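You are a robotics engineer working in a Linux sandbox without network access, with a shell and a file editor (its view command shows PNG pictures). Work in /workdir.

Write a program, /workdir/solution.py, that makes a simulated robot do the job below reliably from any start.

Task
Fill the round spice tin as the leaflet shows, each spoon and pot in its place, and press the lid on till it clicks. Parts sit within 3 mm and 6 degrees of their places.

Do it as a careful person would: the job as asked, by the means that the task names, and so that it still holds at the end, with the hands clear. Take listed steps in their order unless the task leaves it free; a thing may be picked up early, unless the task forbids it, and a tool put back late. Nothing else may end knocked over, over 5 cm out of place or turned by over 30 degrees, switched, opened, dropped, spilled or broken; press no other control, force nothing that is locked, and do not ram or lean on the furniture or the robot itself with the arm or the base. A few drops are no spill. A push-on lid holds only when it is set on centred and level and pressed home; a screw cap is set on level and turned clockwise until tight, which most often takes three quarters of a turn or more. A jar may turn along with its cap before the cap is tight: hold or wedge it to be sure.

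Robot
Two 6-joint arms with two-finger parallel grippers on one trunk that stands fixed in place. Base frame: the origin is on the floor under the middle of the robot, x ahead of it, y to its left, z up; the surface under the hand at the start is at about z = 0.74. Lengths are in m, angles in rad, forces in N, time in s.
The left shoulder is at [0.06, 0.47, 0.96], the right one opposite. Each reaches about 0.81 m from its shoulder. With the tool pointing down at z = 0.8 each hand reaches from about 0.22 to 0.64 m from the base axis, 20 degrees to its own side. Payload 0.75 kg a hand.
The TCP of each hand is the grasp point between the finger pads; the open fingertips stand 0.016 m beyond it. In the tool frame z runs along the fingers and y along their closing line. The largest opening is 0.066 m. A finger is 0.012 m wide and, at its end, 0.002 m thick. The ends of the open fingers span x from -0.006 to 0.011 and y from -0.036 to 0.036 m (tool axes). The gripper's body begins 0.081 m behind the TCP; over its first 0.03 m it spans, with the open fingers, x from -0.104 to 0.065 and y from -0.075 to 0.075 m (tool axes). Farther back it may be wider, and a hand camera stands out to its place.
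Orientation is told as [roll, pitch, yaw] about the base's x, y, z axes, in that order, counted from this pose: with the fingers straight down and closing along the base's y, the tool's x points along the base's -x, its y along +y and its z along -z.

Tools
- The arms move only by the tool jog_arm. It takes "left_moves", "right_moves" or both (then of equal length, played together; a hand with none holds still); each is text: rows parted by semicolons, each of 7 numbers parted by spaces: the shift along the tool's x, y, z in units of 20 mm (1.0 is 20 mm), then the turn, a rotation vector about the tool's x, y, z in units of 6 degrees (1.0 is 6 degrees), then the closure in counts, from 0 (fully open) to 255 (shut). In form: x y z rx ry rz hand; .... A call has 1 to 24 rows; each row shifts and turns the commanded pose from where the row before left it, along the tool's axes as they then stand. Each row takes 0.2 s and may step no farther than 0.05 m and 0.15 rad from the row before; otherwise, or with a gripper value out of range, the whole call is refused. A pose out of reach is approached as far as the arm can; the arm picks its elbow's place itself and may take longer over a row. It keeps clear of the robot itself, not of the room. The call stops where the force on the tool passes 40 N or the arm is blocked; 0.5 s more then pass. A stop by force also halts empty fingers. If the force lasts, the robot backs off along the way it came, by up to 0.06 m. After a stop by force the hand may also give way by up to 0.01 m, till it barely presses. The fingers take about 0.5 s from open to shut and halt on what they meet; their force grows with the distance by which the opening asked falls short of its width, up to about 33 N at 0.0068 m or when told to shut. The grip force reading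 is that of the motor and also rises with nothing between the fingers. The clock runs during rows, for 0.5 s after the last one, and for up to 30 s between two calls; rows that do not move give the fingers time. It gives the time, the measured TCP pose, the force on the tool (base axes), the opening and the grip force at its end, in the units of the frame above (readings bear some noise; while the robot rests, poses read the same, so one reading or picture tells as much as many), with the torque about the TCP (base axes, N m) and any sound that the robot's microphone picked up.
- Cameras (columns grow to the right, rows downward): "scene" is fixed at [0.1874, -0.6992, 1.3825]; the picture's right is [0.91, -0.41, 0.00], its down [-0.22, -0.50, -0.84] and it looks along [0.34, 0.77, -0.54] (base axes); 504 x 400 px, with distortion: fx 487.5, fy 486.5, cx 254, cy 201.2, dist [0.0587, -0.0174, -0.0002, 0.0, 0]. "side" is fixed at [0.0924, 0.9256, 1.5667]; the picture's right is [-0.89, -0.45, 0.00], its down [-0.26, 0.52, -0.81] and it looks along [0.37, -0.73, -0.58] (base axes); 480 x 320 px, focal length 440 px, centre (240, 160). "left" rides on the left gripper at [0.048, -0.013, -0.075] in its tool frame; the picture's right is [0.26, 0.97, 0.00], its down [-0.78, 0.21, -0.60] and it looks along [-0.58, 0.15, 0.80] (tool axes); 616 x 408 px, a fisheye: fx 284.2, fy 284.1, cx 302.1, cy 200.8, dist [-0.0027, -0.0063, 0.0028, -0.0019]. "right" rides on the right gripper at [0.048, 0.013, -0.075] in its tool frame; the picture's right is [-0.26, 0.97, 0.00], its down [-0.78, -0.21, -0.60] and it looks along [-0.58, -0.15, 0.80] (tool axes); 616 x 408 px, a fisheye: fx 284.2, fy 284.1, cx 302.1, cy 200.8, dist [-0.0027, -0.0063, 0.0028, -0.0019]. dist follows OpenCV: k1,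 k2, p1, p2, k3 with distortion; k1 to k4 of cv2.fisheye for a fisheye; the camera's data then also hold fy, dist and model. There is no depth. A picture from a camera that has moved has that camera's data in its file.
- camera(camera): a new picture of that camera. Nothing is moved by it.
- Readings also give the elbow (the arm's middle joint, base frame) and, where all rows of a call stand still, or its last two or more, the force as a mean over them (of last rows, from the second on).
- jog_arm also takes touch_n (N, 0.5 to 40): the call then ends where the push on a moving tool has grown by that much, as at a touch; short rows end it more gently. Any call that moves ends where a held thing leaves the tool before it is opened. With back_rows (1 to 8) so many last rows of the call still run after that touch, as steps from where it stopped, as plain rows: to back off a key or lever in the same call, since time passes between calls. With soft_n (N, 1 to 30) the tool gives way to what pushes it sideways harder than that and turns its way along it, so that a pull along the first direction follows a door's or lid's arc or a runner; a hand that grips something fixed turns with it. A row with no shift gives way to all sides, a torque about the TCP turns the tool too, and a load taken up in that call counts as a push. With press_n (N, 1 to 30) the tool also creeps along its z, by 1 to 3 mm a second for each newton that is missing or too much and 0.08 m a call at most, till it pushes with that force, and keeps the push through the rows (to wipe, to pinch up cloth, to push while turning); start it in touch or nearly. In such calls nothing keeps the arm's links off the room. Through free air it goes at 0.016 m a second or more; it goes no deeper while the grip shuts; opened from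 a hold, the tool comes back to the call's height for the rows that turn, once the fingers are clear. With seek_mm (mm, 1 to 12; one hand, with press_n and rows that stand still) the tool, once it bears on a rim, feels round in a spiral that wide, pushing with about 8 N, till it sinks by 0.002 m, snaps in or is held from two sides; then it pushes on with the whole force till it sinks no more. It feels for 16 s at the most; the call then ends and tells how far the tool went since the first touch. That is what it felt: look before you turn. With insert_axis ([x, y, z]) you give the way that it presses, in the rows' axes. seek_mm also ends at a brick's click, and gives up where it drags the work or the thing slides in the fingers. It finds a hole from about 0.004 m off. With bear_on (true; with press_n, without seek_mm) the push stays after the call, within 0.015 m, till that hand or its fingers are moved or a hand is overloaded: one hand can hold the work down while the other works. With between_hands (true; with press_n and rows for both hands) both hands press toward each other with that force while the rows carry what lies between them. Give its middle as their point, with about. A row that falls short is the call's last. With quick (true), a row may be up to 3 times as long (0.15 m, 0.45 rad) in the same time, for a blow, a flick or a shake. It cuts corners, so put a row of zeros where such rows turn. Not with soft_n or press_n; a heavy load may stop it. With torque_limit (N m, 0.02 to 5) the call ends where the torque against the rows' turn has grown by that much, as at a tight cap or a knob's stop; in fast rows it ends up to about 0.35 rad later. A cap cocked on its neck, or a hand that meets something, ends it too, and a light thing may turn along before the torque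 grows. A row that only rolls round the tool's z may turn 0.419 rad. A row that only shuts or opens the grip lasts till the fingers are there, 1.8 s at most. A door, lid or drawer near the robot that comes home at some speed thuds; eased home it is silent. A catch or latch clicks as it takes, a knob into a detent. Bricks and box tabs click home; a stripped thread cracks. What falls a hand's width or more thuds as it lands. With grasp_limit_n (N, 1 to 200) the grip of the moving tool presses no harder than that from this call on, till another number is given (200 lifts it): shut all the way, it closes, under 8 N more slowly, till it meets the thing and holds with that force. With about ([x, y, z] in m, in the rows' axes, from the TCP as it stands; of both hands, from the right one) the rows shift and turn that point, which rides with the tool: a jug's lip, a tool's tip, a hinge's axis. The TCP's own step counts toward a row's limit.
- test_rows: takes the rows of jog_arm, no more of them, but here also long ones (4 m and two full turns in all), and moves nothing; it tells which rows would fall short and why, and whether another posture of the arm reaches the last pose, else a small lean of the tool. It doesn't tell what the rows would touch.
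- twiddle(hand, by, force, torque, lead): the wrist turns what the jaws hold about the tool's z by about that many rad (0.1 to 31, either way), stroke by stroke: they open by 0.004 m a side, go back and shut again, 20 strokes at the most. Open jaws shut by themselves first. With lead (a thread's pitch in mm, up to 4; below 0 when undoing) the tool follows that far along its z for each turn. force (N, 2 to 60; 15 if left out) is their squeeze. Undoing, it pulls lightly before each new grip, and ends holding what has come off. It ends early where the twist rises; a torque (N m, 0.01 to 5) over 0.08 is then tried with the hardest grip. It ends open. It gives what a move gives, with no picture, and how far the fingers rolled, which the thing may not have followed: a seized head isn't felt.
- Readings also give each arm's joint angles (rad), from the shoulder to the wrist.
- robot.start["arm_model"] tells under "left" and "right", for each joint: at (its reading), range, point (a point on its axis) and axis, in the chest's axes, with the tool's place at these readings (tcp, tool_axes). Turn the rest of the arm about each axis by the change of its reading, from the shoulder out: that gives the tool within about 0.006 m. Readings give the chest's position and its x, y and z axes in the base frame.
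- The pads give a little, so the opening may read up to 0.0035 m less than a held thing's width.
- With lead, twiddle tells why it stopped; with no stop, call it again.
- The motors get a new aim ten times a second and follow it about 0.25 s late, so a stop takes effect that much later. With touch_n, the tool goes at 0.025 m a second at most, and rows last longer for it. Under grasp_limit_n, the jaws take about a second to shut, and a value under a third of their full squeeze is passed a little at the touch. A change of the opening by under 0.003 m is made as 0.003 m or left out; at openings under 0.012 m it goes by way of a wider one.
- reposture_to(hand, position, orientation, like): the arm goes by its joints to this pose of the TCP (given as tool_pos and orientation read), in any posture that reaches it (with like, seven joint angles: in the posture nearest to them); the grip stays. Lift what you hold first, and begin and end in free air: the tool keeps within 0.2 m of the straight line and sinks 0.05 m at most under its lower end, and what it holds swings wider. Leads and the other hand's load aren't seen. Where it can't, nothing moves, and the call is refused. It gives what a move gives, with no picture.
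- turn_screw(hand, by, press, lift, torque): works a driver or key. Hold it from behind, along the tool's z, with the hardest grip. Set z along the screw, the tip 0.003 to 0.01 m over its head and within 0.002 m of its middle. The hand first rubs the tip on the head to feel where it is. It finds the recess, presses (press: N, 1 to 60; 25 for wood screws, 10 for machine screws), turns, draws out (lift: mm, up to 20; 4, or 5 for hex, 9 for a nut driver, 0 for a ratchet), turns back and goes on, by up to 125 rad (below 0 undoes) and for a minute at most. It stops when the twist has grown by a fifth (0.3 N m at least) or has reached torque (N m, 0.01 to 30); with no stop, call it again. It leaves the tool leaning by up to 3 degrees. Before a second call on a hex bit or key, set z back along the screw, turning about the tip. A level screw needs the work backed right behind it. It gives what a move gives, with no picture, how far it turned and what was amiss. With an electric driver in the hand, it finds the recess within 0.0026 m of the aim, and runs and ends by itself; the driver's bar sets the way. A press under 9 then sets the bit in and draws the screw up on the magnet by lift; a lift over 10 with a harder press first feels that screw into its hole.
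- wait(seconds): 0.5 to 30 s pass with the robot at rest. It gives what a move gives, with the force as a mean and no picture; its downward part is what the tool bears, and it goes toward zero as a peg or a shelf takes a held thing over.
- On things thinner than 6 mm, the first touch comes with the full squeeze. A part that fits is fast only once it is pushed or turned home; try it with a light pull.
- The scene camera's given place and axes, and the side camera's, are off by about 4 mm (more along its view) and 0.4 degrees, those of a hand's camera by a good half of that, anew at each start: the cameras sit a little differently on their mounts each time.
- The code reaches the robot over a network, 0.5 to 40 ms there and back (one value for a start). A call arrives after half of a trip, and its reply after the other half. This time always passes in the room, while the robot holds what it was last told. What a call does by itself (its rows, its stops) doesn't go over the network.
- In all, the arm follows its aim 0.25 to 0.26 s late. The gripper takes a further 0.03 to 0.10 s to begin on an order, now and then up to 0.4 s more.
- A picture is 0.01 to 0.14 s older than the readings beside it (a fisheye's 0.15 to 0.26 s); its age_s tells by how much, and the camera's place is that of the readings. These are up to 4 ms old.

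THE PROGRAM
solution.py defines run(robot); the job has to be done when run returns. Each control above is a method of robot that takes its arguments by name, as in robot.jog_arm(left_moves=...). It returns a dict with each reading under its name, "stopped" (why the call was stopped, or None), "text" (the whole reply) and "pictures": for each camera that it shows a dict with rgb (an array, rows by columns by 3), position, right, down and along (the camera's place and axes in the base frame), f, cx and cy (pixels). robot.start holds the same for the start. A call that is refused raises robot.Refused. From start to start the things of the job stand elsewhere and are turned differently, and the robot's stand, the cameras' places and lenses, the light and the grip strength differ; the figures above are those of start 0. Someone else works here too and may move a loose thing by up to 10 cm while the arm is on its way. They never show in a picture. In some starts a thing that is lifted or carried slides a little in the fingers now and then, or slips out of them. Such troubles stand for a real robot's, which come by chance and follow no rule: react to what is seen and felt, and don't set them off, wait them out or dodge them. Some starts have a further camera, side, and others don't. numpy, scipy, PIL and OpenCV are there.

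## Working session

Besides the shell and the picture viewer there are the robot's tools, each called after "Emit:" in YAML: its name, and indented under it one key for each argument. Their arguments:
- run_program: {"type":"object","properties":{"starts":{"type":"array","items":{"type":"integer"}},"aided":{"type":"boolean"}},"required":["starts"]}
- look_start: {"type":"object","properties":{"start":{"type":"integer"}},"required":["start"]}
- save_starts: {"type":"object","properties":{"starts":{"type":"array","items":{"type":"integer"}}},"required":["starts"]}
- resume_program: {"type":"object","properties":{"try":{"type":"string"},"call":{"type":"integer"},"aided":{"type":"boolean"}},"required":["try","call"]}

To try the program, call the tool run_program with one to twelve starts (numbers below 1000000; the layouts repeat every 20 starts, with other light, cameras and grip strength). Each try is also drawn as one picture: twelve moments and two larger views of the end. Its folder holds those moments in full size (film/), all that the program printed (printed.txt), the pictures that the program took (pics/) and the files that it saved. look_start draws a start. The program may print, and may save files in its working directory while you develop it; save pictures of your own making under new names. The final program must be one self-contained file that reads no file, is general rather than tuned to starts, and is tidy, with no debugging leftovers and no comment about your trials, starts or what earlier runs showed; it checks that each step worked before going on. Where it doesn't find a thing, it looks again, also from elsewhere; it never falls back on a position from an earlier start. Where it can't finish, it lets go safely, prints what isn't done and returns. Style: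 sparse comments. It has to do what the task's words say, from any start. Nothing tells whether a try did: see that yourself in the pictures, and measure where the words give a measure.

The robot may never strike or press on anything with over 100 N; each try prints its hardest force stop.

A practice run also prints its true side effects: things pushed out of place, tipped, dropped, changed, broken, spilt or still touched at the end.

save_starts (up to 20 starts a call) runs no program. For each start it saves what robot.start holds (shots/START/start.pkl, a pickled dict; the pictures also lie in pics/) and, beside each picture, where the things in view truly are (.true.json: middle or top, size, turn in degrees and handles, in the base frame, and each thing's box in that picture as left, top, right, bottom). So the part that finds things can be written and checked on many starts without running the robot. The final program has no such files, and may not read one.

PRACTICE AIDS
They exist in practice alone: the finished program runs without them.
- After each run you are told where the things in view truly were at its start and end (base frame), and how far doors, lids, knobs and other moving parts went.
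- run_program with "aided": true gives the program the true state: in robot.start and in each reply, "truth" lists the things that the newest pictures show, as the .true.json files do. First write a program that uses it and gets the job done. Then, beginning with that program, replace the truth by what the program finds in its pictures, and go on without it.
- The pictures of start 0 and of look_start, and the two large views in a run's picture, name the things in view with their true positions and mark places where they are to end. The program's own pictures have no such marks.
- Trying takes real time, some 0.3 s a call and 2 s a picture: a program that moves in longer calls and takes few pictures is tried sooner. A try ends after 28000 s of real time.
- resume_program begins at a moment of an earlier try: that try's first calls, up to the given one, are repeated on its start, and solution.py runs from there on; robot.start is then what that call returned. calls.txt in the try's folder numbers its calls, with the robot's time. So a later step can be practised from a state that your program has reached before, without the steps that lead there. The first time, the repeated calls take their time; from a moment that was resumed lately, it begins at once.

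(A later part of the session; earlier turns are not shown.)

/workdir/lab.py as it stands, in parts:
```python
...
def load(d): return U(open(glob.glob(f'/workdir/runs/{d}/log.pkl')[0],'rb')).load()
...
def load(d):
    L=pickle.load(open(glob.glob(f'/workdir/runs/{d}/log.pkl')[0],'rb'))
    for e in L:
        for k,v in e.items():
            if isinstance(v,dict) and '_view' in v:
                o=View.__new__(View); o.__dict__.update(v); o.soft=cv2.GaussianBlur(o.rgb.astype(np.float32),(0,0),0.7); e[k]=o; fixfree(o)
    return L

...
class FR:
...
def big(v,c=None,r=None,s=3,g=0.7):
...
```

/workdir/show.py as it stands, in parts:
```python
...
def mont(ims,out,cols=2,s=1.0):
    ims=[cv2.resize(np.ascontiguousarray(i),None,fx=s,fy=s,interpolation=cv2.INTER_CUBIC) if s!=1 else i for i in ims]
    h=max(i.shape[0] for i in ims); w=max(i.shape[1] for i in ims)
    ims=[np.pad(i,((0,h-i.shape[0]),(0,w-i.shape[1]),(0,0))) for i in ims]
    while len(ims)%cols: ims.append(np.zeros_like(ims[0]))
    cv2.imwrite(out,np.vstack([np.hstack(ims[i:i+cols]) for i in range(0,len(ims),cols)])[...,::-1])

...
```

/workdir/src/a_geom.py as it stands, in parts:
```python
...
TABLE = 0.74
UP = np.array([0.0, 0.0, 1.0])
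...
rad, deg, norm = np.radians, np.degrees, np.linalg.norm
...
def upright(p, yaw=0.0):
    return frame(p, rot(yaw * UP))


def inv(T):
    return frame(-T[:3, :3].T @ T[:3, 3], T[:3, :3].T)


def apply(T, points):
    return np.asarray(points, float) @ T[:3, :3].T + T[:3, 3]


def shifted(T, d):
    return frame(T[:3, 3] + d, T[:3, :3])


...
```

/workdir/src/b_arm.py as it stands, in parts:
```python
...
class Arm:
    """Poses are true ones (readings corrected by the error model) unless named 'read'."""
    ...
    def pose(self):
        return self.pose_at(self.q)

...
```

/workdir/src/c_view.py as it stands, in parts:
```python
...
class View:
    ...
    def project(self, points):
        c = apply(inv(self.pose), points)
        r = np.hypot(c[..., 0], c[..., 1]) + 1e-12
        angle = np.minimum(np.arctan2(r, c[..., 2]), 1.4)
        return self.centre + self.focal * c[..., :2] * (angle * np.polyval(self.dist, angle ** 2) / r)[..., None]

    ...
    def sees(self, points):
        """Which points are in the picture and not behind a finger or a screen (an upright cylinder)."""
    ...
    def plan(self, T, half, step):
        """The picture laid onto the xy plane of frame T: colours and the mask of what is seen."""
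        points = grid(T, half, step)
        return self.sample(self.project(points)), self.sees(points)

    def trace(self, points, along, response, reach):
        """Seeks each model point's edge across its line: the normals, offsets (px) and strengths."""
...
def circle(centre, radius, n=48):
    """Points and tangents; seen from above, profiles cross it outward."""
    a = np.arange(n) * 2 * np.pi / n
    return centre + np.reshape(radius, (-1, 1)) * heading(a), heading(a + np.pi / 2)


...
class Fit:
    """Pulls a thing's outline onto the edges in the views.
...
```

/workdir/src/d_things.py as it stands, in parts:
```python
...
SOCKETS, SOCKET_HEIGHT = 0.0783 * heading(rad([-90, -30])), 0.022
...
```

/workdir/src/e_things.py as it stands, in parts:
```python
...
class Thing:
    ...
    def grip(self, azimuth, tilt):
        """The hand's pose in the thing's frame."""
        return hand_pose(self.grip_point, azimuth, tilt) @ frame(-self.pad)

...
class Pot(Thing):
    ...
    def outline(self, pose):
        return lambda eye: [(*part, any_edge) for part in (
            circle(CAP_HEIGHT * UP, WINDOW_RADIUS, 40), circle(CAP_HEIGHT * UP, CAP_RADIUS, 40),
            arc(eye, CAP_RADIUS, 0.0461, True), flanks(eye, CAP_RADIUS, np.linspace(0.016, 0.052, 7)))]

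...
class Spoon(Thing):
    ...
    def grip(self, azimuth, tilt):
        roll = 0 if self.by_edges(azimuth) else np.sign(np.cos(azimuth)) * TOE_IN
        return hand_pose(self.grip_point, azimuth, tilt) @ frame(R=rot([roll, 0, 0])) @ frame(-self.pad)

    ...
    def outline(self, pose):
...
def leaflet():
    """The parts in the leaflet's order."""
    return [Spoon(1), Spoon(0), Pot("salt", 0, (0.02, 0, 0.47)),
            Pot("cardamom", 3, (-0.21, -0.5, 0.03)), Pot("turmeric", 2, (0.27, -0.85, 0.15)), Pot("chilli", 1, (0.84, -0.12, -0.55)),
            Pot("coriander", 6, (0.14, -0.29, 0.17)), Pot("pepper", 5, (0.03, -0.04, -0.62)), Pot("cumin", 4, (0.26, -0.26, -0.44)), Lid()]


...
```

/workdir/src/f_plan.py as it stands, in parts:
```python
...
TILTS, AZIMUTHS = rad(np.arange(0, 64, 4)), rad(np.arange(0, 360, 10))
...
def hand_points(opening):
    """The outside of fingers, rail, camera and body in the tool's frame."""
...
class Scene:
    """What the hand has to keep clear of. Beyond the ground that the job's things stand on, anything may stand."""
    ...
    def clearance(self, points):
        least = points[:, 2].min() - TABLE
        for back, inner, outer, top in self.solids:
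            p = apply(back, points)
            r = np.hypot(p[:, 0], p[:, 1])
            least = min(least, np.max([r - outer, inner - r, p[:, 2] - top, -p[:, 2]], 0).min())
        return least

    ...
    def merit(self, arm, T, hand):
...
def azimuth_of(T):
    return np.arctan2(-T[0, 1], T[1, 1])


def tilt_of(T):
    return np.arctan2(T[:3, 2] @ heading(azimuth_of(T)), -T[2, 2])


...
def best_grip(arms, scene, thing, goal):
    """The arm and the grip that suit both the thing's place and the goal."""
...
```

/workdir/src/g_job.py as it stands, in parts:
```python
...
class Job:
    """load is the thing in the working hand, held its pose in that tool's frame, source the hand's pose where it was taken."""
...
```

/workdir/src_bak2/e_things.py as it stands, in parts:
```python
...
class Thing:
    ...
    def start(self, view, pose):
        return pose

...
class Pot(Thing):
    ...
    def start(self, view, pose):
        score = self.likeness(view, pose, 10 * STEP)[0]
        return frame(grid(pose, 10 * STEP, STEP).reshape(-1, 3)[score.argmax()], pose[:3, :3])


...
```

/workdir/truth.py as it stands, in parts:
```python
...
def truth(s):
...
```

View /workdir/runs/023_start2/film.png

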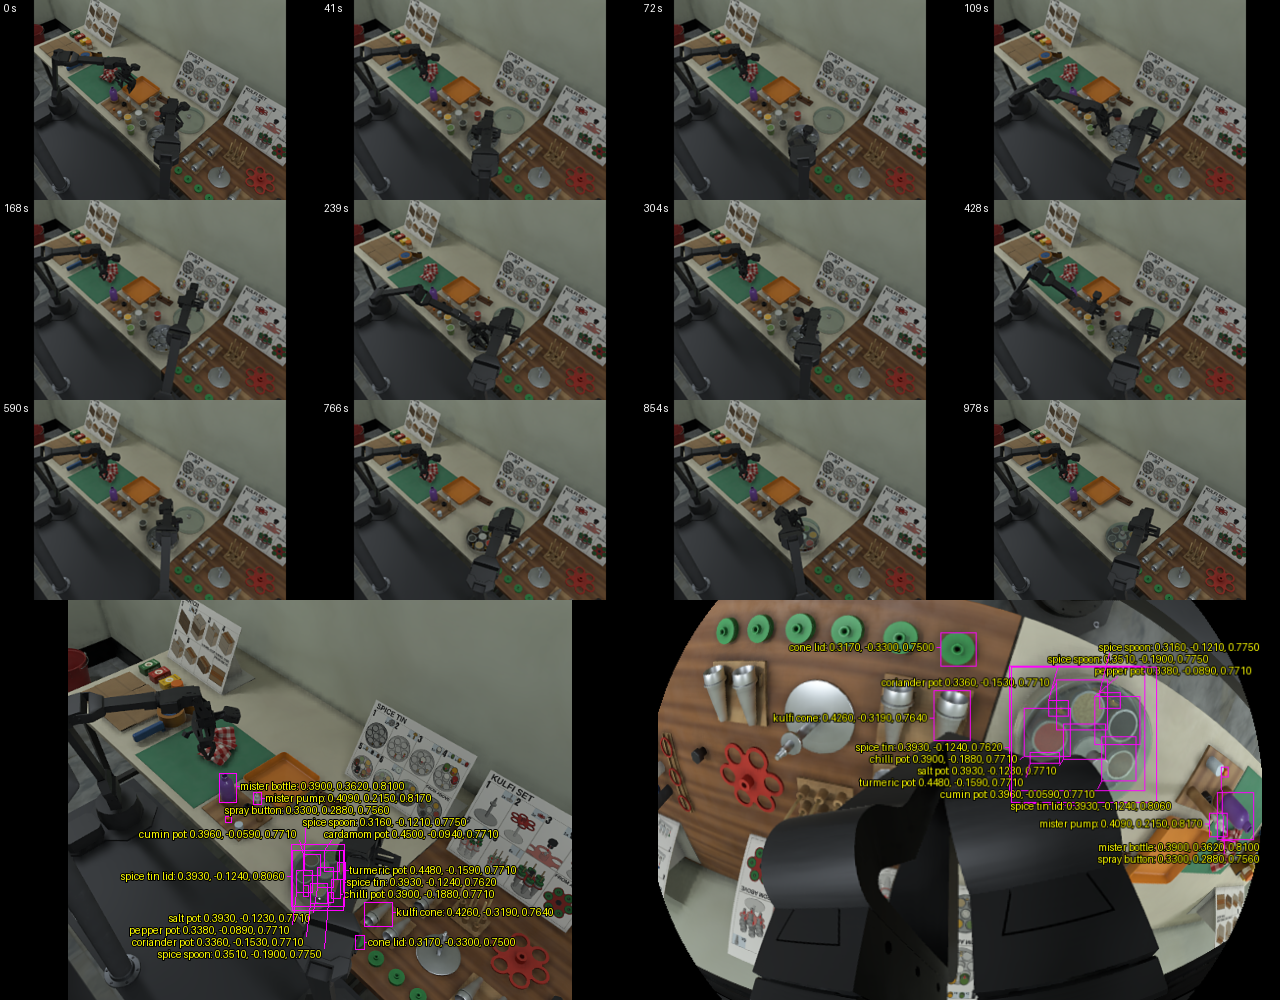

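```bash
cd /workdir && cat truth.py && python3 -c "
from truth import truth
for t in truth(2): print(t)
"; cat runs/023_start5/printed.txt | head -40; ls runs/023_start2/film
```

```text
import json
def truth(s):
    th={}
    for cam in ['scene','right','left','side']:
        try: L=json.load(open(f'/workdir/shots/{s}/pics/000_{cam}.true.json'))['things']
        except FileNotFoundError: continue
        for t in L:
            th[(t['name'],tuple(t.get('centre',[0])))]=t
    return list(th.values())
{'name': 'spice tin', 'centre': [0.398, -0.123, 0.762], 'size': [0.2, 0.2, 0.044], 'yaw': -90.0, 'tilt': 0, 'foot_top_z': [0.74, 0.784], 'box': [207, 212, 272, 306]}
{'name': 'salt pot', 'centre': [0.413, 0.125, 0.767], 'size': [0.05, 0.05, 0.054], 'yaw': 88.0, 'tilt': 0, 'foot_top_z': [0.74, 0.794], 'box': [176, 167, 199, 197]}
{'name': 'chilli pot', 'centre': [0.499, 0.033, 0.767], 'size': [0.05, 0.05, 0.054], 'yaw': 98.0, 'tilt': 0, 'foot_top_z': [0.74, 0.794], 'box': [229, 170, 249, 200]}
{'name': 'turmeric pot', 'centre': [0.34, 0.147, 0.767], 'size': [0.05, 0.05, 0.054], 'yaw': 82.0, 'tilt': 0, 'foot_top_z': [0.74, 0.794], 'box': [144, 178, 169, 208]}
{'name': 'cardamom pot', 'centre': [0.297, 0.067, 0.767], 'size': [0.05, 0.05, 0.054], 'yaw': 90.0, 'tilt': 0, 'foot_top_z': [0.74, 0.794], 'box': [149, 209, 175, 241]}
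{'name': 'cumin pot', 'centre': [0.564, 0.149, 0.767], 'size': [0.05, 0.05, 0.054], 'yaw': 98.0, 'tilt': 0, 'foot_top_z': [0.74, 0.794], 'box': [218, 132, 238, 160]}
{'name': 'pepper pot', 'centre': [0.379, 0.042, 0.767], 'size': [0.05, 0.05, 0.054], 'yaw': 87.0, 'tilt': 0, 'foot_top_z': [0.74, 0.794], 'box': [186, 195, 210, 227]}
{'name': 'coriander pot', 'centre': [0.483, 0.142, 0.767], 'size': [0.05, 0.05, 0.054], 'yaw': 99.0, 'tilt': 0, 'foot_top_z': [0.74, 0.794], 'box': [195, 149, 216, 178]}
{'name': 'spice spoon', 'centre': [0.644, 0.15, 0.779], 'size': [0.02, 0.008, 0.062], 'yaw': -81.0, 'tilt': 0, 'foot_top_z': [0.748, 0.81], 'box': [247, 120, 254, 133]}
{'name': 'spice spoon', 'centre': [0.655, 0.081, 0.779], 'size': [0.02, 0.008, 0.062], 'yaw': -81.0, 'tilt': 0, 'foot_top_z': [0.748, 0.81], 'box': [269, 131, 276, 145]}
{'name': 'spice tin lid', 'centre': [0.63, -0.128, 0.772], 'size': [0.207, 0.207, 0.064], 'yaw': 86.0, 'tilt': 0, 'foot_top_z': [0.74, 0.804], 'box': [316, 169, 374, 241]}
{'name': 'mister pump', 'centre': [0.409, 0.215, 0.817], 'size': [0.024, 0.024, 0.138], 'yaw': -90.0, 'tilt': 2, 'foot_top_z': [0.748, 0.886], 'box': [154, 128, 165, 146]}
{'name': 'mister cap', 'centre': [0.33, 0.225, 0.765], 'size': [0.029, 0.029, 0.035], 'yaw': 90.0, 'tilt': 0, 'foot_top_z': [0.748, 0.783], 'box': [128, 168, 143, 186]}
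{'name': 'mister collar', 'centre': [0.41, 0.28, 0.76], 'size': [0.032, 0.032, 0.025], 'yaw': 90.0, 'tilt': 0, 'foot_top_z': [0.748, 0.773], 'box': [144, 143, 157, 158]}
{'name': 'kulfi cone', 'centre': [0.426, -0.319, 0.764], 'size': [0.042, 0.042, 0.098], 'yaw': -90.0, 'tilt': 80, 'foot_top_z': [0.735, 0.793], 'box': [317, 297, 354, 320]}
{'name': 'mister bottle', 'centre': [0.39, 0.362, 0.81], 'size': [0.052, 0.052, 0.125], 'yaw': -90.0, 'tilt': 0, 'foot_top_z': [0.748, 0.873], 'box': [110, 102, 136, 142]}
sp- sp+ sp+ sa+ ca+ the turmeric pot is not where it was 301
tu+ ch+ co+ the pepper pot was not seen in the hand 454
the left arm was stopped: stopped in row 5 (left hand): the held thing left the tool; the commanded pose is now the measured one 458
not done 471
00_0s.png
01_41s.png
02_72s.png
03_109s.png
04_168s.png
05_239s.png
06_304s.png
07_428s.png
08_590s.png
09_766s.png
10_854s.png
11_978s.png
```

```bash
cd /workdir && cat > an54.py <<'E'
from lab import *
np.set_printoptions(precision=1)
def near(TR,T):
    c=apply(T,[0,0,.031]); t=[t for t in TR if t['name']=='spice spoon']
    return min(t,key=lambda t:norm(c-t['centre'])) if t else None
for d in sorted(glob.glob('runs/02[23]_*')):
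    d=d[5:]; L=load(d); plan=None; TR=[]; op={'left':.066,'right':.066}; pend=None; lastdown=None; held=False
    for i,e in enumerate(L):
        if e['tag']=='plan': plan=e
        if e['tag']=='gripped': held=e['name']=='spoon'
        if e['tag']=='down': lastdown=e
        if e['tag']=='call' and e['name']!='camera':
            r=e['r']; h=plan and plan['h']
            if held and r[h+'_opening']>op[h]+.006 and op[h]<.02:
                def rel(TR):
                    tin=[t for t in TR if t['name']=='spice tin'][0]; T=upright([*tin['centre'][:2],TABLE],rad(tin['yaw']))
                    ps=[(apply(inv(T),t['centre']),t) for t in TR if t['name']=='spice spoon']
                    k=norm(apply(T,SOCKETS)[:,:2]-plan['end'][:2,3],axis=1).argmin()
                    p,t=min(ps,key=lambda x:norm(x[0][:2]-SOCKETS[k,:2])); return '%s%s y%d t%d'%('AB'[k],(p-SOCKETS[k]-[0,0,.034])*1e3,t['yaw']-tin['yaw'],t['tilt'])
                nxt=[x for x in L[i+1:i+6] if x['tag']=='call' and x['r'].get('truth')][0]
                try: print(d[2:],e['n'],plan['name'][:2],h[0],'o%.0f'%(op[h]*1e3),rel(TR),'->',rel(r['truth']),'->',rel(nxt['r']['truth'])[-3:])
                except Exception as x: print(d,e['n'],'?')
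                held=False
            for hh in op: op[hh]=r.get(hh+'_opening',op[hh])
            if r.get('truth'): TR=r['truth']
E
python3 an54.py
```

```text
2_start0 132 sp l o5 A[66.4 38.6  4. ] y19 t1 -> A[66.5 40.6  1. ] y19 t0 ->  t0
2_start0 160 sq r o4 B[-0.3  1.3  1. ] y1 t2 -> B[0.7 1.3 1. ] y1 t0 ->  t0
2_start0 210 sp l o6 A[1.6 1.  4. ] y-5 t4 -> A[2.7 1.9 1. ] y-5 t5 ->  t5
2_start0 238 sq r o6 A[-1.5  0.2  2. ] y0 t3 -> A[-2.4  1.3  1. ] y0 t5 ->  t5
2_start0 266 sq l o5 A[-2.4  0.3  1. ] y1 t3 -> A[-0.4  1.1  1. ] y1 t0 ->  t0
2_start1 145 sp l o7 A[69.5 40.8  1. ] y-6 t3 -> A[68.5 40.9  1. ] y-6 t1 ->  t0
2_start1 173 sq r o5 B[-0.9  1.2  1. ] y2 t3 -> B[0.  0.1 1. ] y2 t0 ->  t0
2_start1 265 sp l o6 A[-0.7  1.1  1. ] y-2 t1 -> A[-0.8  0.1  1. ] y-2 t0 ->  t0
2_start18 171 sp l o16 A[66.8 39.3  2. ] y-79 t1 -> A[67.9 38.5  1. ] y-79 t0 ->  t0
2_start18 199 sq r o5 B[0.8 0.5 1. ] y-32 t3 -> B[-0.2  0.3  1. ] y-32 t0 ->  t0
2_start18 226 sq r o5 B[-0.6  1.3  1. ] y2 t3 -> B[0.6 0.6 1. ] y2 t0 ->  t0
2_start18 276 sp l o16 A[-0.9  2.1  4. ] y-2 t2 -> A[-0.7  1.2  1. ] y-2 t0 ->  t0
2_start9 142 sp l o4 B[-1.3  0.4  3. ] y8 t1 -> B[-2.3  0.5  1. ] y0 t5 ->  t5
2_start9 168 sq r o5 B[0.6 2.  1. ] y2 t5 -> B[-0.4  3.   1. ] y2 t5 ->  t6
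2_start9 193 sq r o5 B[-0.1 -0.7  3. ] y1 t2 -> B[-1.1 -0.7  1. ] y1 t0 ->  t0
2_start9 259 sp l o5 A[1.7 0.3 1. ] y-19 t1 -> A[0.7 0.3 1. ] y-20 t0 ->  t0
2_start9 309 sq r o6 A[-1.3  0.2  2. ] y0 t4 -> A[-0.3  0.2  1. ] y0 t0 ->  t0
3_start10 196 sp l o4 A[-6.5  5.4 45. ] y-18 t27 -> A[-6.5  5.4 45. ] y-18 t27 -> t27
3_start2 140 sp l o6 A[67.  41.3  1. ] y6 t2 -> A[66.  41.3  1. ] y6 t0 ->  t0
3_start2 165 sq r o6 B[0.6 0.5 1. ] y2 t2 -> B[-0.4  0.5  1. ] y2 t0 ->  t0
3_start2 217 sp l o5 A[-2.3  0.2  1. ] y2 t4 -> A[-0.3  1.2  1. ] y2 t0 ->  t0
3_start3 144 sp l o5 A[66.2 38.7  1. ] y10 t1 -> A[66.4 39.6  1. ] y10 t0 ->  t0
3_start3 174 sq r o6 B[1.7 1.5 1. ] y1 t4 -> B[1.9 2.5 1. ] y1 t6 ->  t6
3_start3 206 sq r o6 B[-2.4  1.7  1. ] y2 t5 -> B[-2.4  1.7  1. ] y-1 t6 ->  t6
3_start3 235 sq r o6 B[-1.1 -0.3  6. ] y0 t2 -> B[-1.   0.7  1. ] y-1 t0 ->  t0
3_start3 287 sp l o6 A[-1.2  2.9  1. ] y0 t3 -> A[-1.4  0.9  1. ] y0 t0 ->  t0
3_start4 146 sp l o4 A[64.6 39.9  2. ] y23 t4 -> A[64.8 39.   1. ] y23 t5 ->  t5
3_start4 177 sq r o6 B[0.6 1.5 2. ] y1 t5 -> B[1.8 0.7 1. ] y1 t5 ->  t5
3_start5 141 sp l o5 A[67.1 40.8  1. ] y12 t2 -> A[68.1 39.8  1. ] y12 t0 ->  t0
3_start5 171 sq r o6 B[-0.8  1.6  2. ] y1 t3 -> B[ 0.4 -0.3  1. ] y1 t1 ->  t0
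3_start5 219 sp l o15 A[-1.   1.1  2. ] y-3 t2 -> A[-0.9  0.1  1. ] y-2 t0 ->  t0
3_start6 142 sp l o15 A[69.2 38.5  2. ] y-53 t4 -> A[69.2 38.5  1. ] y-53 t5 ->  t5
3_start6 173 sq r o6 B[-1.   0.2  3. ] y-3 t3 -> B[-0.2  1.3  1. ] y-3 t0 ->  t0
3_start6 202 sq r o6 B[-1.  -0.8  2. ] y1 t2 -> B[-0.2  0.3  1. ] y1 t0 ->  t0
3_start6 255 sp l o16 A[0.6 2.  4. ] y6 t2 -> A[-0.2  0.8  1. ] y6 t0 ->  t0
3_start6 287 sq r o6 A[-0.6 -0.6  5. ] y3 t3 -> A[0.2 0.6 1. ] y3 t1 ->  t0
3_start7 143 sp l o6 A[66.6 40.   1. ] y0 t1 -> A[67.6 40.   1. ] y0 t0 ->  t0
3_start7 195 sp l o6 A[-0.3  1.   3. ] y0 t1 -> A[-0.3  2.   1. ] y0 t0 ->  t0
3_start8 158 sp l o5 A[67.  39.3  1. ] y11 t1 -> A[68.  40.3  1. ] y11 t0 ->  t0
3_start8 183 sq r o6 B[1.2 1.1 1. ] y-1 t2 -> B[0.2 0.1 1. ] y-1 t0 ->  t0
3_start8 235 sp l o5 A[-0.   1.3  1. ] y8 t2 -> A[-0.   1.3  1. ] y8 t0 ->  t0
3_start8 261 sq r o6 A[1.4 0.3 2. ] y1 t2 -> A[0.4 0.3 1. ] y0 t0 ->  t0
```

```bash
cd /workdir && cat > an55.py <<'E'
from lab import *
ims=[]
for d in ['022_start18','023_start5']:
    L=load(d); V=[(i,e) for i,e in enumerate(L) if 'v' in e and e['tag'] in('survey','tin')]
    TR=[e['r']['truth'] for e in L if e['tag']=='call' and e['r'].get('truth')]
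    bad=[t for T in TR for t in T if 'pot' in t['name'] and t['tilt']>30][-1]; print(d,bad)
    n0=[i for i,e in enumerate(L) if e['tag']=='call' and any('pot' in t['name'] and t['tilt']>60 for t in e['r'].get('truth') or [])][0]
    V=[(i,e) for i,e in V if i>n0 and e['v'].sees(np.array([bad['centre']]))[0]]
    print([(i,e['tag']) for i,e in V])
    for i,e in V[:4]:
        v=e['v']; im,_=big(v,v.project(np.array(bad['centre'])),77,2,.75); ims.append(im)
mont(ims,'v/a.png',4)
E
python3 an55.py
```

```text
022_start18 {'name': 'salt pot', 'centre': [0.451, -0.156, 0.776], 'size': [0.05, 0.05, 0.054], 'yaw': 142.0, 'tilt': 107, 'foot_top_z': [0.741, 0.81]}
[(457, 'tin'), (490, 'survey'), (491, 'survey'), (493, 'survey'), (495, 'survey'), (496, 'survey'), (517, 'tin'), (550, 'survey'), (551, 'survey'), (553, 'survey'), (555, 'survey'), (556, 'survey'), (577, 'tin'), (610, 'survey'), (611, 'survey'), (613, 'survey'), (615, 'survey'), (616, 'survey')]
023_start5 {'name': 'pepper pot', 'centre': [0.396, -0.065, 0.775], 'size': [0.05, 0.05, 0.054], 'yaw': 18.0, 'tilt': 72, 'foot_top_z': [0.733, 0.817]}
[]
```

View /workdir/v/a.png

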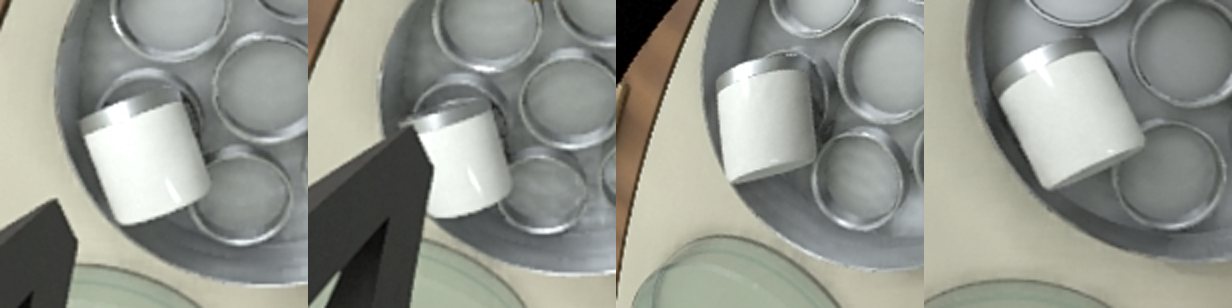

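```bash
cd /workdir && cat > an56.py <<'E'
from lab import *
np.set_printoptions(precision=2)
ims=[]
for d in sorted(glob.glob('runs/023_*')):
    d=d[5:]; L=load(d); E=[(i,e) for i,e in enumerate(L) if e['tag']=='tin']
    print(d,len(E),'low:',[(i,round(e['share'],2),e['count']) for i,e in E if e['share']<.5])
    E=[(i,e) for i,e in enumerate(L) if e['tag']=='fit' and e['share']<.55]
    print('    ',[(i,e['name'][:3],round(e['share'],2),e['count']) for i,e in E])
E
python3 an56.py
```

```text
023_start10 49 low: [(191, 0.41, 152), (204, 0.4, 142), (213, 0.42, 155), (231, 0.34, 119), (238, 0.34, 64), (239, 0.03, 9), (240, 0.09, 19), (241, 0.06, 7), (242, 0.04, 9), (248, 0.2, 13), (249, 0.28, 19), (250, 0.17, 14), (254, 0.38, 11), (255, 0.16, 17), (256, 0.13, 30), (257, 0.14, 20), (258, 0.12, 32), (262, 0.5, 65), (263, 0.49, 67), (264, 0.14, 9), (265, 0.14, 21), (266, 0.12, 20), (271, 0.16, 11), (272, 0.08, 18), (273, 0.03, 7), (274, 0.03, 8), (275, 0.08, 14), (281, 0.2, 9), (282, 0.05, 2), (283, 0.26, 40), (287, 0.44, 8), (288, 0.1, 24), (289, 0.15, 21), (290, 0.15, 13), (291, 0.1, 18), (296, 0.47, 65), (297, 0.11, 18), (298, 0.04, 9), (299, 0.12, 17)]
     [(141, 'spo', 0.5, 21), (142, 'spo', 0.0, 0), (143, 'spo', 0.37, 18), (144, 'spo', 0.54, 29), (154, 'lid', 0.33, 53), (155, 'lid', 0.41, 76), (156, 'lid', 0.37, 91)]
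023_start2 106 low: [(179, 0.49, 180), (193, 0.49, 172), (414, 0.47, 40), (559, 0.49, 72), (667, 0.48, 190), (752, 0.46, 166), (753, 0.44, 160), (754, 0.3, 92), (755, 0.25, 93), (756, 0.17, 56), (773, 0.45, 160), (774, 0.45, 160), (775, 0.31, 93), (776, 0.22, 81), (777, 0.23, 43)]
     [(141, 'lid', 0.55, 121), (143, 'lid', 0.34, 50), (144, 'lid', 0.33, 59), (145, 'lid', 0.33, 81), (229, 'spo', 0.54, 30), (339, 'sal', 0.52, 59), (445, 'tur', 0.55, 62), (459, 'tur', 0.54, 59), (542, 'cor', 0.52, 59), (685, 'spo', 0.5, 63), (690, 'spo', 0.48, 40), (700, 'car', 0.55, 139), (705, 'tur', 0.47, 149), (720, 'pep', 0.54, 147), (725, 'cum', 0.54, 152), (737, 'lid', 0.55, 71), (747, 'lid', 0.37, 46), (768, 'lid', 0.33, 41), (789, 'lid', 0.41, 52), (795, 'lid', 0.45, 57), (808, 'lid', 0.48, 46), (815, 'lid', 0.48, 60), (822, 'lid', 0.4, 62), (834, 'lid', 0.46, 55), (845, 'lid', 0.47, 58), (887, 'lid', 0.5, 59), (903, 'lid', 0.54, 67), (929, 'lid', 0.5, 75)]
023_start3 94 low: [(209, 0.46, 161), (256, 0.44, 48), (298, 0.46, 53), (530, 0.47, 44), (642, 0.45, 45), (733, 0.5, 118), (744, 0.47, 93), (752, 0.49, 153), (791, 0.42, 116), (799, 0.46, 171), (843, 0.48, 31), (850, 0.43, 160)]
     [(139, 'spo', 0.53, 23), (140, 'spo', 0.0, 0), (141, 'spo', 0.44, 25), (142, 'spo', 0.24, 10), (143, 'spo', 0.39, 19), (144, 'spo', 0.12, 7), (145, 'spo', 0.0, 0), (146, 'spo', 0.3, 13), (147, 'spo', 0.41, 23), (152, 'lid', 0.34, 54), (153, 'lid', 0.39, 73), (154, 'lid', 0.41, 102), (155, 'lid', 0.19, 44), (156, 'lid', 0.11, 21), (157, 'lid', 0.15, 42), (210, 'spo', 0.55, 24), (239, 'spo', 0.54, 28), (250, 'spo', 0.53, 29), (282, 'spo', 0.54, 28), (416, 'spo', 0.5, 22), (545, 'tur', 0.03, 3), (598, 'lid', 0.15, 34), (599, 'lid', 0.13, 24), (600, 'lid', 0.14, 38), (728, 'cor', 0.48, 54), (734, 'cor',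 0.52, 59), (745, 'cor', 0.54, 52), (932, 'lid', 0.37, 50), (946, 'lid', 0.34, 46)]
023_start4 18 low: [(204, 0.43, 145)]
     [(151, 'lid', 0.25, 39), (152, 'lid', 0.27, 52), (153, 'lid', 0.34, 83), (154, 'lid', 0.17, 37), (155, 'lid', 0.13, 23), (156, 'lid', 0.21, 57), (278, 'spo', 0.54, 25), (287, 'spo', 0.39, 21), (339, 'spo', 0.07, 3), (340, 'spo', 0.43, 25), (341, 'spo', 0.4, 24), (346, 'lid', 0.24, 38), (347, 'lid', 0.28, 52), (348, 'lid', 0.37, 55), (349, 'lid', 0.18, 41), (350, 'lid', 0.1, 18), (351, 'lid', 0.11, 30), (360, 'spo', 0.0, 0), (411, 'spo', 0.0, 0), (412, 'spo', 0.44, 25), (413, 'spo', 0.4, 18), (417, 'lid', 0.53, 119), (418, 'lid', 0.29, 45), (419, 'lid', 0.29, 54), (420, 'lid', 0.33, 83), (421, 'lid', 0.17, 39), (422, 'lid', 0.11, 20), (423, 'lid', 0.19, 53), (432, 'spo', 0.0, 0)]
023_start5 49 low: [(625, 0.48, 96), (661, 0.47, 59), (662, 0.09, 38), (663, 0.25, 134), (664, 0.17, 33)]
     [(147, 'lid', 0.31, 44), (148, 'lid', 0.43, 73), (149, 'lid', 0.43, 106), (224, 'spo', 0.53, 26), (307, 'spo', 0.43, 19), (430, 'tur', 0.04, 4), (483, 'lid', 0.16, 20), (484, 'lid', 0.21, 45), (485, 'lid', 0.19, 29), (655, 'pep', 0.4, 44)]
023_start6 101 low: [(201, 0.47, 164), (676, 0.46, 77), (684, 0.4, 102), (720, 0.47, 137), (773, 0.23, 63), (780, 0.25, 27), (781, 0.19, 22), (782, 0.46, 36), (783, 0.07, 39), (787, 0.48, 119), (788, 0.48, 119), (789, 0.33, 76), (790, 0.21, 87), (791, 0.27, 79), (795, 0.38, 87), (796, 0.21, 93), (797, 0.35, 84), (798, 0.26, 67), (799, 0.2, 113), (805, 0.09, 28), (806, 0.19, 96), (807, 0.1, 57), (813, 0.36, 36), (814, 0.16, 20), (815, 0.17, 24), (816, 0.08, 46), (820, 0.49, 122), (821, 0.49, 122), (822, 0.36, 85), (823, 0.26, 106), (824, 0.23, 67), (828, 0.37, 95), (829, 0.32, 82), (830, 0.18, 80), (831, 0.25, 65), (832, 0.17, 104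), (838, 0.19, 87), (839, 0.1, 57), (840, 0.08, 28)]
     [(140, 'spo', 0.0, 0), (141, 'spo', 0.0, 0), (142, 'spo', 0.46, 26), (147, 'lid', 0.31, 50), (148, 'lid', 0.35, 68), (149, 'lid', 0.3, 46), (150, 'lid', 0.06, 7), (151, 'lid', 0.16, 36), (152, 'lid', 0.12, 21), (202, 'spo', 0.55, 24), (239, 'spo', 0.49, 28), (363, 'spo', 0.43, 19), (443, 'sal', 0.53, 60), (453, 'sal', 0.55, 62)]
023_start7 85 low: [(577, 0.47, 141), (625, 0.45, 64), (648, 0.46, 189), (736, 0.48, 167), (737, 0.48, 167), (738, 0.35, 103), (739, 0.2, 66), (740, 0.17, 57)]
     [(147, 'spo', 0.26, 12), (148, 'spo', 0.4, 18), (149, 'spo', 0.34, 20), (151, 'spo', 0.0, 0), (152, 'spo', 0.11, 7), (153, 'spo', 0.52, 26), (154, 'spo', 0.0, 0), (155, 'spo', 0.43, 26), (160, 'lid', 0.33, 52), (161, 'lid', 0.37, 70), (162, 'lid', 0.34, 48), (208, 'spo', 0.52, 23), (731, 'lid', 0.38, 55), (752, 'lid', 0.41, 59), (758, 'lid', 0.43, 63), (771, 'lid', 0.53, 52)]
023_start8 93 low: [(220, 0.48, 171)]
     [(151, 'lid', 0.33, 52), (152, 'lid', 0.36, 65), (153, 'lid', 0.32, 77), (331, 'spo', 0.53, 23), (902, 'lid', 0.45, 63), (908, 'lid', 0.44, 64), (923, 'lid', 0.5, 61)]
```

```bash
cd /workdir && cat > an57.py <<'E'
from lab import *
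ims=[]
def draw(v,T,O,g=.75):
    im,d=big(v,s=1,g=g); f=Fit([v],O,T,[1e-6]*6,(2,)); st=[]
    for p,al,resp in O(apply(inv(T),v.eye)):
        if not len(p): continue
        P=apply(T,p); s=v.sees(P)
        if not s.any(): st.append('-'); continue
        n,o,k=v.trace(P[s],(al@T[:3,:3].T)[s],resp,2); ok=(k>1)&(np.abs(o)<.9)
        d(v.project(P[s][ok]),(0,255,0),1.3); d(v.project(P[s][~ok]),(255,0,0),1.3); st.append('%d/%d'%(ok.sum(),len(ok)))
    print(st); return im
if __name__=='__main__':
  for d,i in [('023_start6',773),('023_start6',787),('023_start2',752),('023_start2',768),('023_start3',946),('023_start4',287)]:
    L=load(d); e=L[i]; v=e['v']
    if e['tag']=='tin':
        j=Job.__new__(Job); j.things=leaflet(); j.tin=e['T']
        for t in j.things:
            if isinstance(t,Pot): t.pose=e['T']@t.place; t.seated=any(norm(s[0][:2]-t.pose[:2,3])<.01 for s in v.screens)
        O=j.filled_outline
    else: O=[t for t in leaflet() if t.name==e['name']][0].outline(e['T'])
    ims.append(draw(v,e['T'],O))
  mont(ims,'v/a.png',2)
E
python3 an57.py
```

```text
['0/4', '23/32', '-', '-', '-', '-', '6/40', '10/40', '0/4', '1/8', '-', '-', '9/10', '10/12', '0/2', '2/3', '-', '-', '12/40', '7/40']
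['12/21', '12/19', '-', '-', '-', '-', '0/19', '13/19', '-', '-', '-', '-', '3/20', '13/20', '19/40', '19/40', '20/25', '6/24']
['6/38', '36/51', '3/8', '-', '-', '-', '5/23', '4/23', '4/40', '12/40', '5/17', '1/15', '-', '-', '12/22', '13/22', '12/30', '17/28', '-', '-']
['17/38', '9/53', '8/10', '3/11', '6/14']
['11/39', '17/63', '7/10', '5/11', '3/13']
['20/42', '0/12']
```

View /workdir/v/a.png

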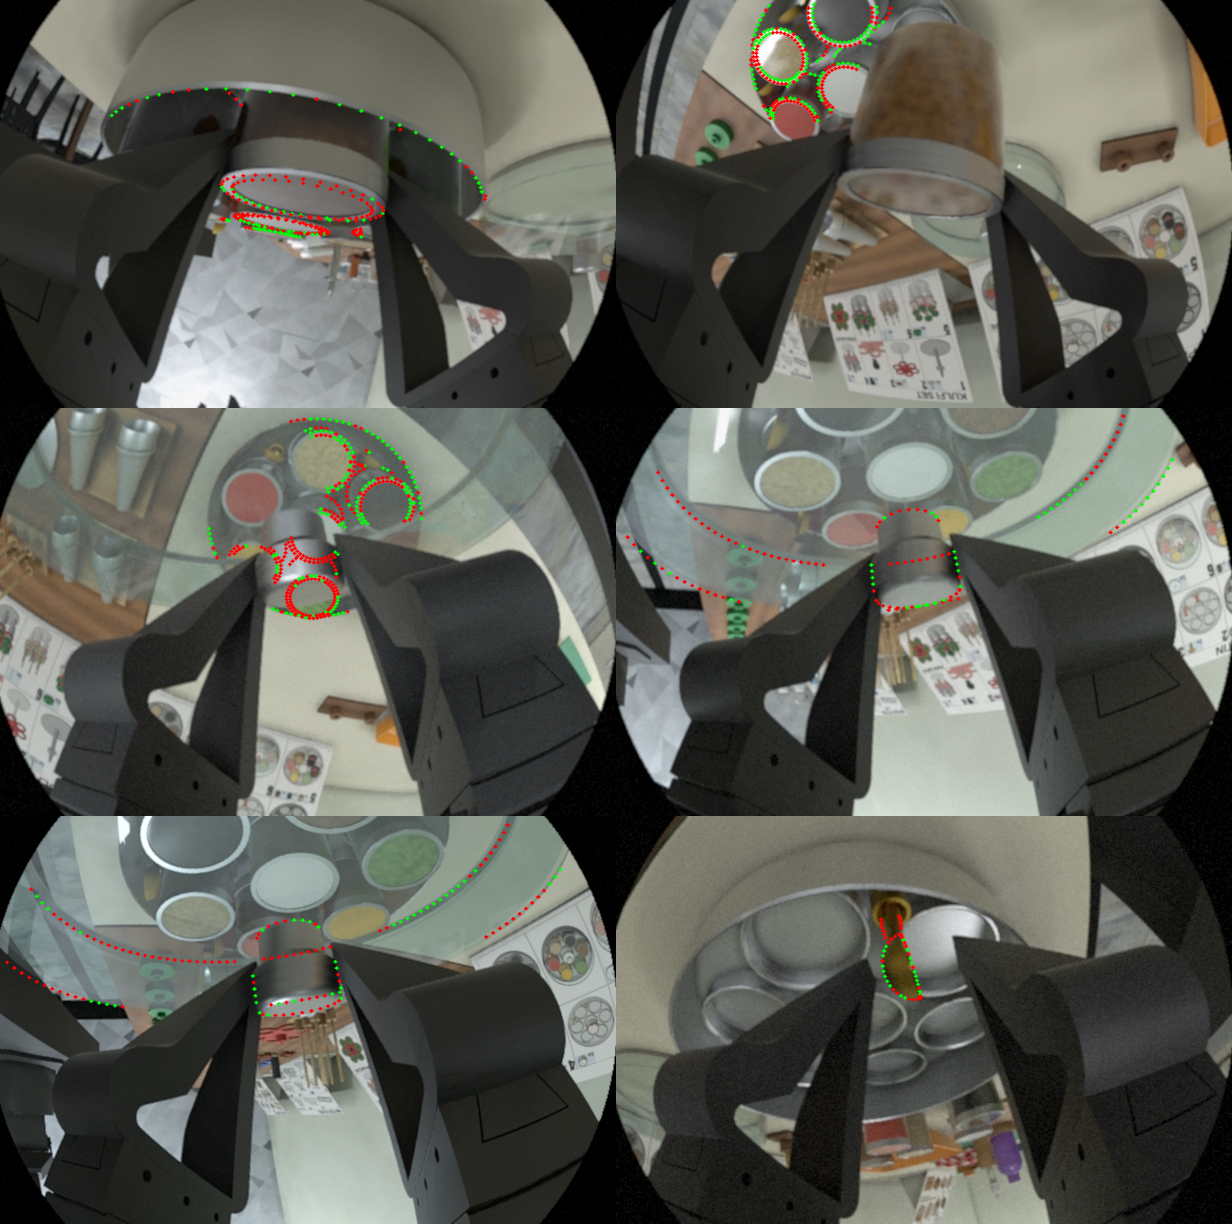

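```bash
cd /workdir && cp -r src src_bak4 && cat > an58.py <<'E'
from lab import *
from truth import truth
import time
def setup(s):
    st=pickle.load(open(f'shots/{s}/start.pkl','rb')); arms=[Arm(FR(st),h) for h in('left','right')]
    tr={}
    for t in truth(s): tr.setdefault(t['name'],[]).append(t)
    t=tr['spice tin'][0]; tin=upright([*t['centre'][:2],TABLE],rad(t['yaw'])); things=leaflet(); ground=list(circle(tin[:3,3],.1,16)[0])
    sp=sorted(tr.get('spice spoon',[]),key=lambda t:-t['centre'][1])
    for th in things:
        t=(sp.pop(0) if sp else None) if th.name=='spoon' else tr.get('spice tin lid' if th.name=='lid' else th.name,[None])[0]
        if t: th.pose=upright([*t['centre'][:2],TABLE+.008*(th.name=='spoon')],rad(t['yaw'])); ground+=list(circle(th.pose[:3,3],th.solids[0][2]+.005,16)[0])
    return arms,tin,things,ground
if __name__=='__main__':
  last={}
  def note(tag,**k): last.update(k)
  import lab; lab.note=note
  for s in range(0,20,2):
    arms,tin,things,ground=setup(s); out=''
    for th in things[:-1]:
        if th.round and th.pose is not None:
            sc=Scene(tin,[t for t in things if t is not th],ground); p=best_grip(arms,sc,th,tin@th.place)
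            out+=' | %s %s'%(th.name[:2],'none' if not p else '%s%d %.1f c%.0f'%(p.arm.name[0],deg(tilt_of(p.start)),p.merit,1e3*sc.clearance(apply(last['end'],hand_points(th.release)))))
        th.pose=tin@th.place
    print(s,out)
E
time python3 an58.py
```

```text
0  | sa r36 -0.9 c14 | ca r28 -1.4 c16 | tu r36 -2.3 c7 | ch r32 -4.2 c1 | co l44 -5.5 c0 | pe l32 -2.6 c3 | cu l40 -1.6 c8
2  | sa l36 -1.3 c15 | ca r36 -1.4 c14 | tu r40 -2.4 c6 | ch r28 -3.6 c2 | co l40 -5.3 c0 | pe l19 -2.7 c3 | cu l39 -1.7 c8
4  | sa l36 -0.9 c14 | ca r36 -1.3 c14 | tu r32 -2.6 c6 | ch r32 -4.0 c1 | co l36 -4.9 c1 | pe l36 -2.2 c3 | cu l39 -1.8 c8
6  | sa l31 -1.3 c16 | ca r36 -1.2 c14 | tu r36 -2.6 c7 | ch r32 -4.1 c1 | co l36 -5.1 c1 | pe l20 -2.4 c3 | cu l40 -1.3 c8
8  | sa r39 -1.5 c12 | ca r36 -1.1 c14 | tu r36 -2.2 c7 | ch r40 -5.2 c-1 | co l40 -5.4 c1 | pe l20 -2.7 c3 | cu l39 -1.8 c8
10  | sa l40 -0.9 c16 | ca r12 -1.1 c16 | tu r28 -2.3 c7 | ch r36 -3.9 c6 | co l40 -5.9 c0 | pe r20 -3.1 c2 | cu l40 -1.3 c8
12  | sa l40 -1.5 c16 | ca r24 -1.0 c16 | tu r35 -2.4 c7 | ch r28 -3.3 c2 | co l43 -5.7 c0 | pe r16 -2.9 c3 | cu l40 -1.7 c8
14  | sa l40 -1.2 c15 | ca r28 -0.9 c13 | tu r28 -2.3 c7 | ch r32 -4.4 c1 | co l40 -5.4 c0 | pe r16 -2.8 c3 | cu l40 -1.7 c8
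16  | sa l40 -1.1 c15 | ca r28 -1.1 c16 | tu r32 -2.5 c6 | ch r32 -4.1 c1 | co l36 -5.6 c1 | pe l24 -2.7 c3 | cu l40 -1.8 c8
18  | sa r40 -1.3 c12 | ca r36 -1.2 c14 | tu r36 -2.7 c7 | ch r32 -4.3 c1 | co l36 -4.9 c1 | pe l20 -2.4 c3 | cu l40 -1.7 c8
real	0m41.217s
user	0m41.229s
sys	0m0.104s
```

```bash
cd /workdir && cat > an59.py <<'E'
from an58 import *
arms,tin,things,ground=setup(0)
for th in things[:-1]:
    if th.name[:3] in('chi','cor','pep'):
        sc=Scene(tin,[t for t in things if t is not th],ground)
        for rel in(.057,.054):
          hand=hand_points(rel)
          for arm in arms:
            out=''
            for tilt in rad([0,12,24,36,44]):
                o=[(sc.merit(arm,T,hand),deg(b),T) for b in AZIMUTHS for T in[shifted(tin@th.place,.001*UP)@th.grip(b,tilt)]]; m,b,T=max(o,key=lambda x:x[0])
                out+=' t%d: %.1f az%d c%.1f'%(round(deg(tilt)),m,deg(azimuth_of(T)),1e3*sc.clearance(apply(T,hand))) if m>-99 else ' -'
            print(th.name[:3],rel,arm.name[0],out)
    th.pose=tin@th.place
E
python3 an59.py
```

```text
chi 0.057 l  - - - - -
chi 0.057 r  t0: -1.9 az65 c5.7 t12: -2.6 az65 c4.2 t24: -2.9 az-35 c1.9 t36: -3.8 az-115 c5.7 t44: -4.6 az4 c0.4
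chi 0.054 l  - - - - -
chi 0.054 r  t0: -1.9 az54 c5.7 t12: -2.5 az45 c4.2 t24: -2.4 az-35 c3.2 t36: -3.6 az-45 c0.3 t44: -4.4 az4 c0.7
cor 0.057 l  - - - t36: -5.3 az-55 c0.4 t44: -4.7 az-55 c0.4
cor 0.057 r  t0: -2.3 az-5 c4.0 t12: -2.6 az-5 c4.2 t24: -2.8 az165 c3.7 t36: -4.2 az-25 c1.5 t44: -4.6 az-55 c0.4
cor 0.054 l  - - - t36: -4.7 az-55 c1.5 t44: -4.5 az-55 c0.7
cor 0.054 r  t0: -2.2 az-5 c4.7 t12: -2.5 az-15 c4.2 t24: -2.8 az165 c3.7 t36: -3.9 az-55 c1.5 t44: -4.4 az-55 c0.7
pep 0.057 l  - - t24: -2.5 az-75 c2.8 t36: -2.5 az-65 c3.2 t44: -2.6 az-95 c0.7
pep 0.057 r  t0: -1.9 az115 c4.2 t12: -2.4 az115 c2.5 t24: -2.9 az-65 c2.8 t36: -2.8 az125 c1.0 t44: -2.9 az125 c1.0
pep 0.054 l  - - t24: -2.2 az-65 c4.0 t36: -2.3 az-105 c1.5 t44: -2.6 az-95 c0.7
pep 0.054 r  t0: -1.8 az115 c4.7 t12: -2.1 az105 c3.5 t24: -2.5 az-65 c4.0 t36: -2.9 az-65 c3.4 t44: -3.3 az-65 c2.7
```

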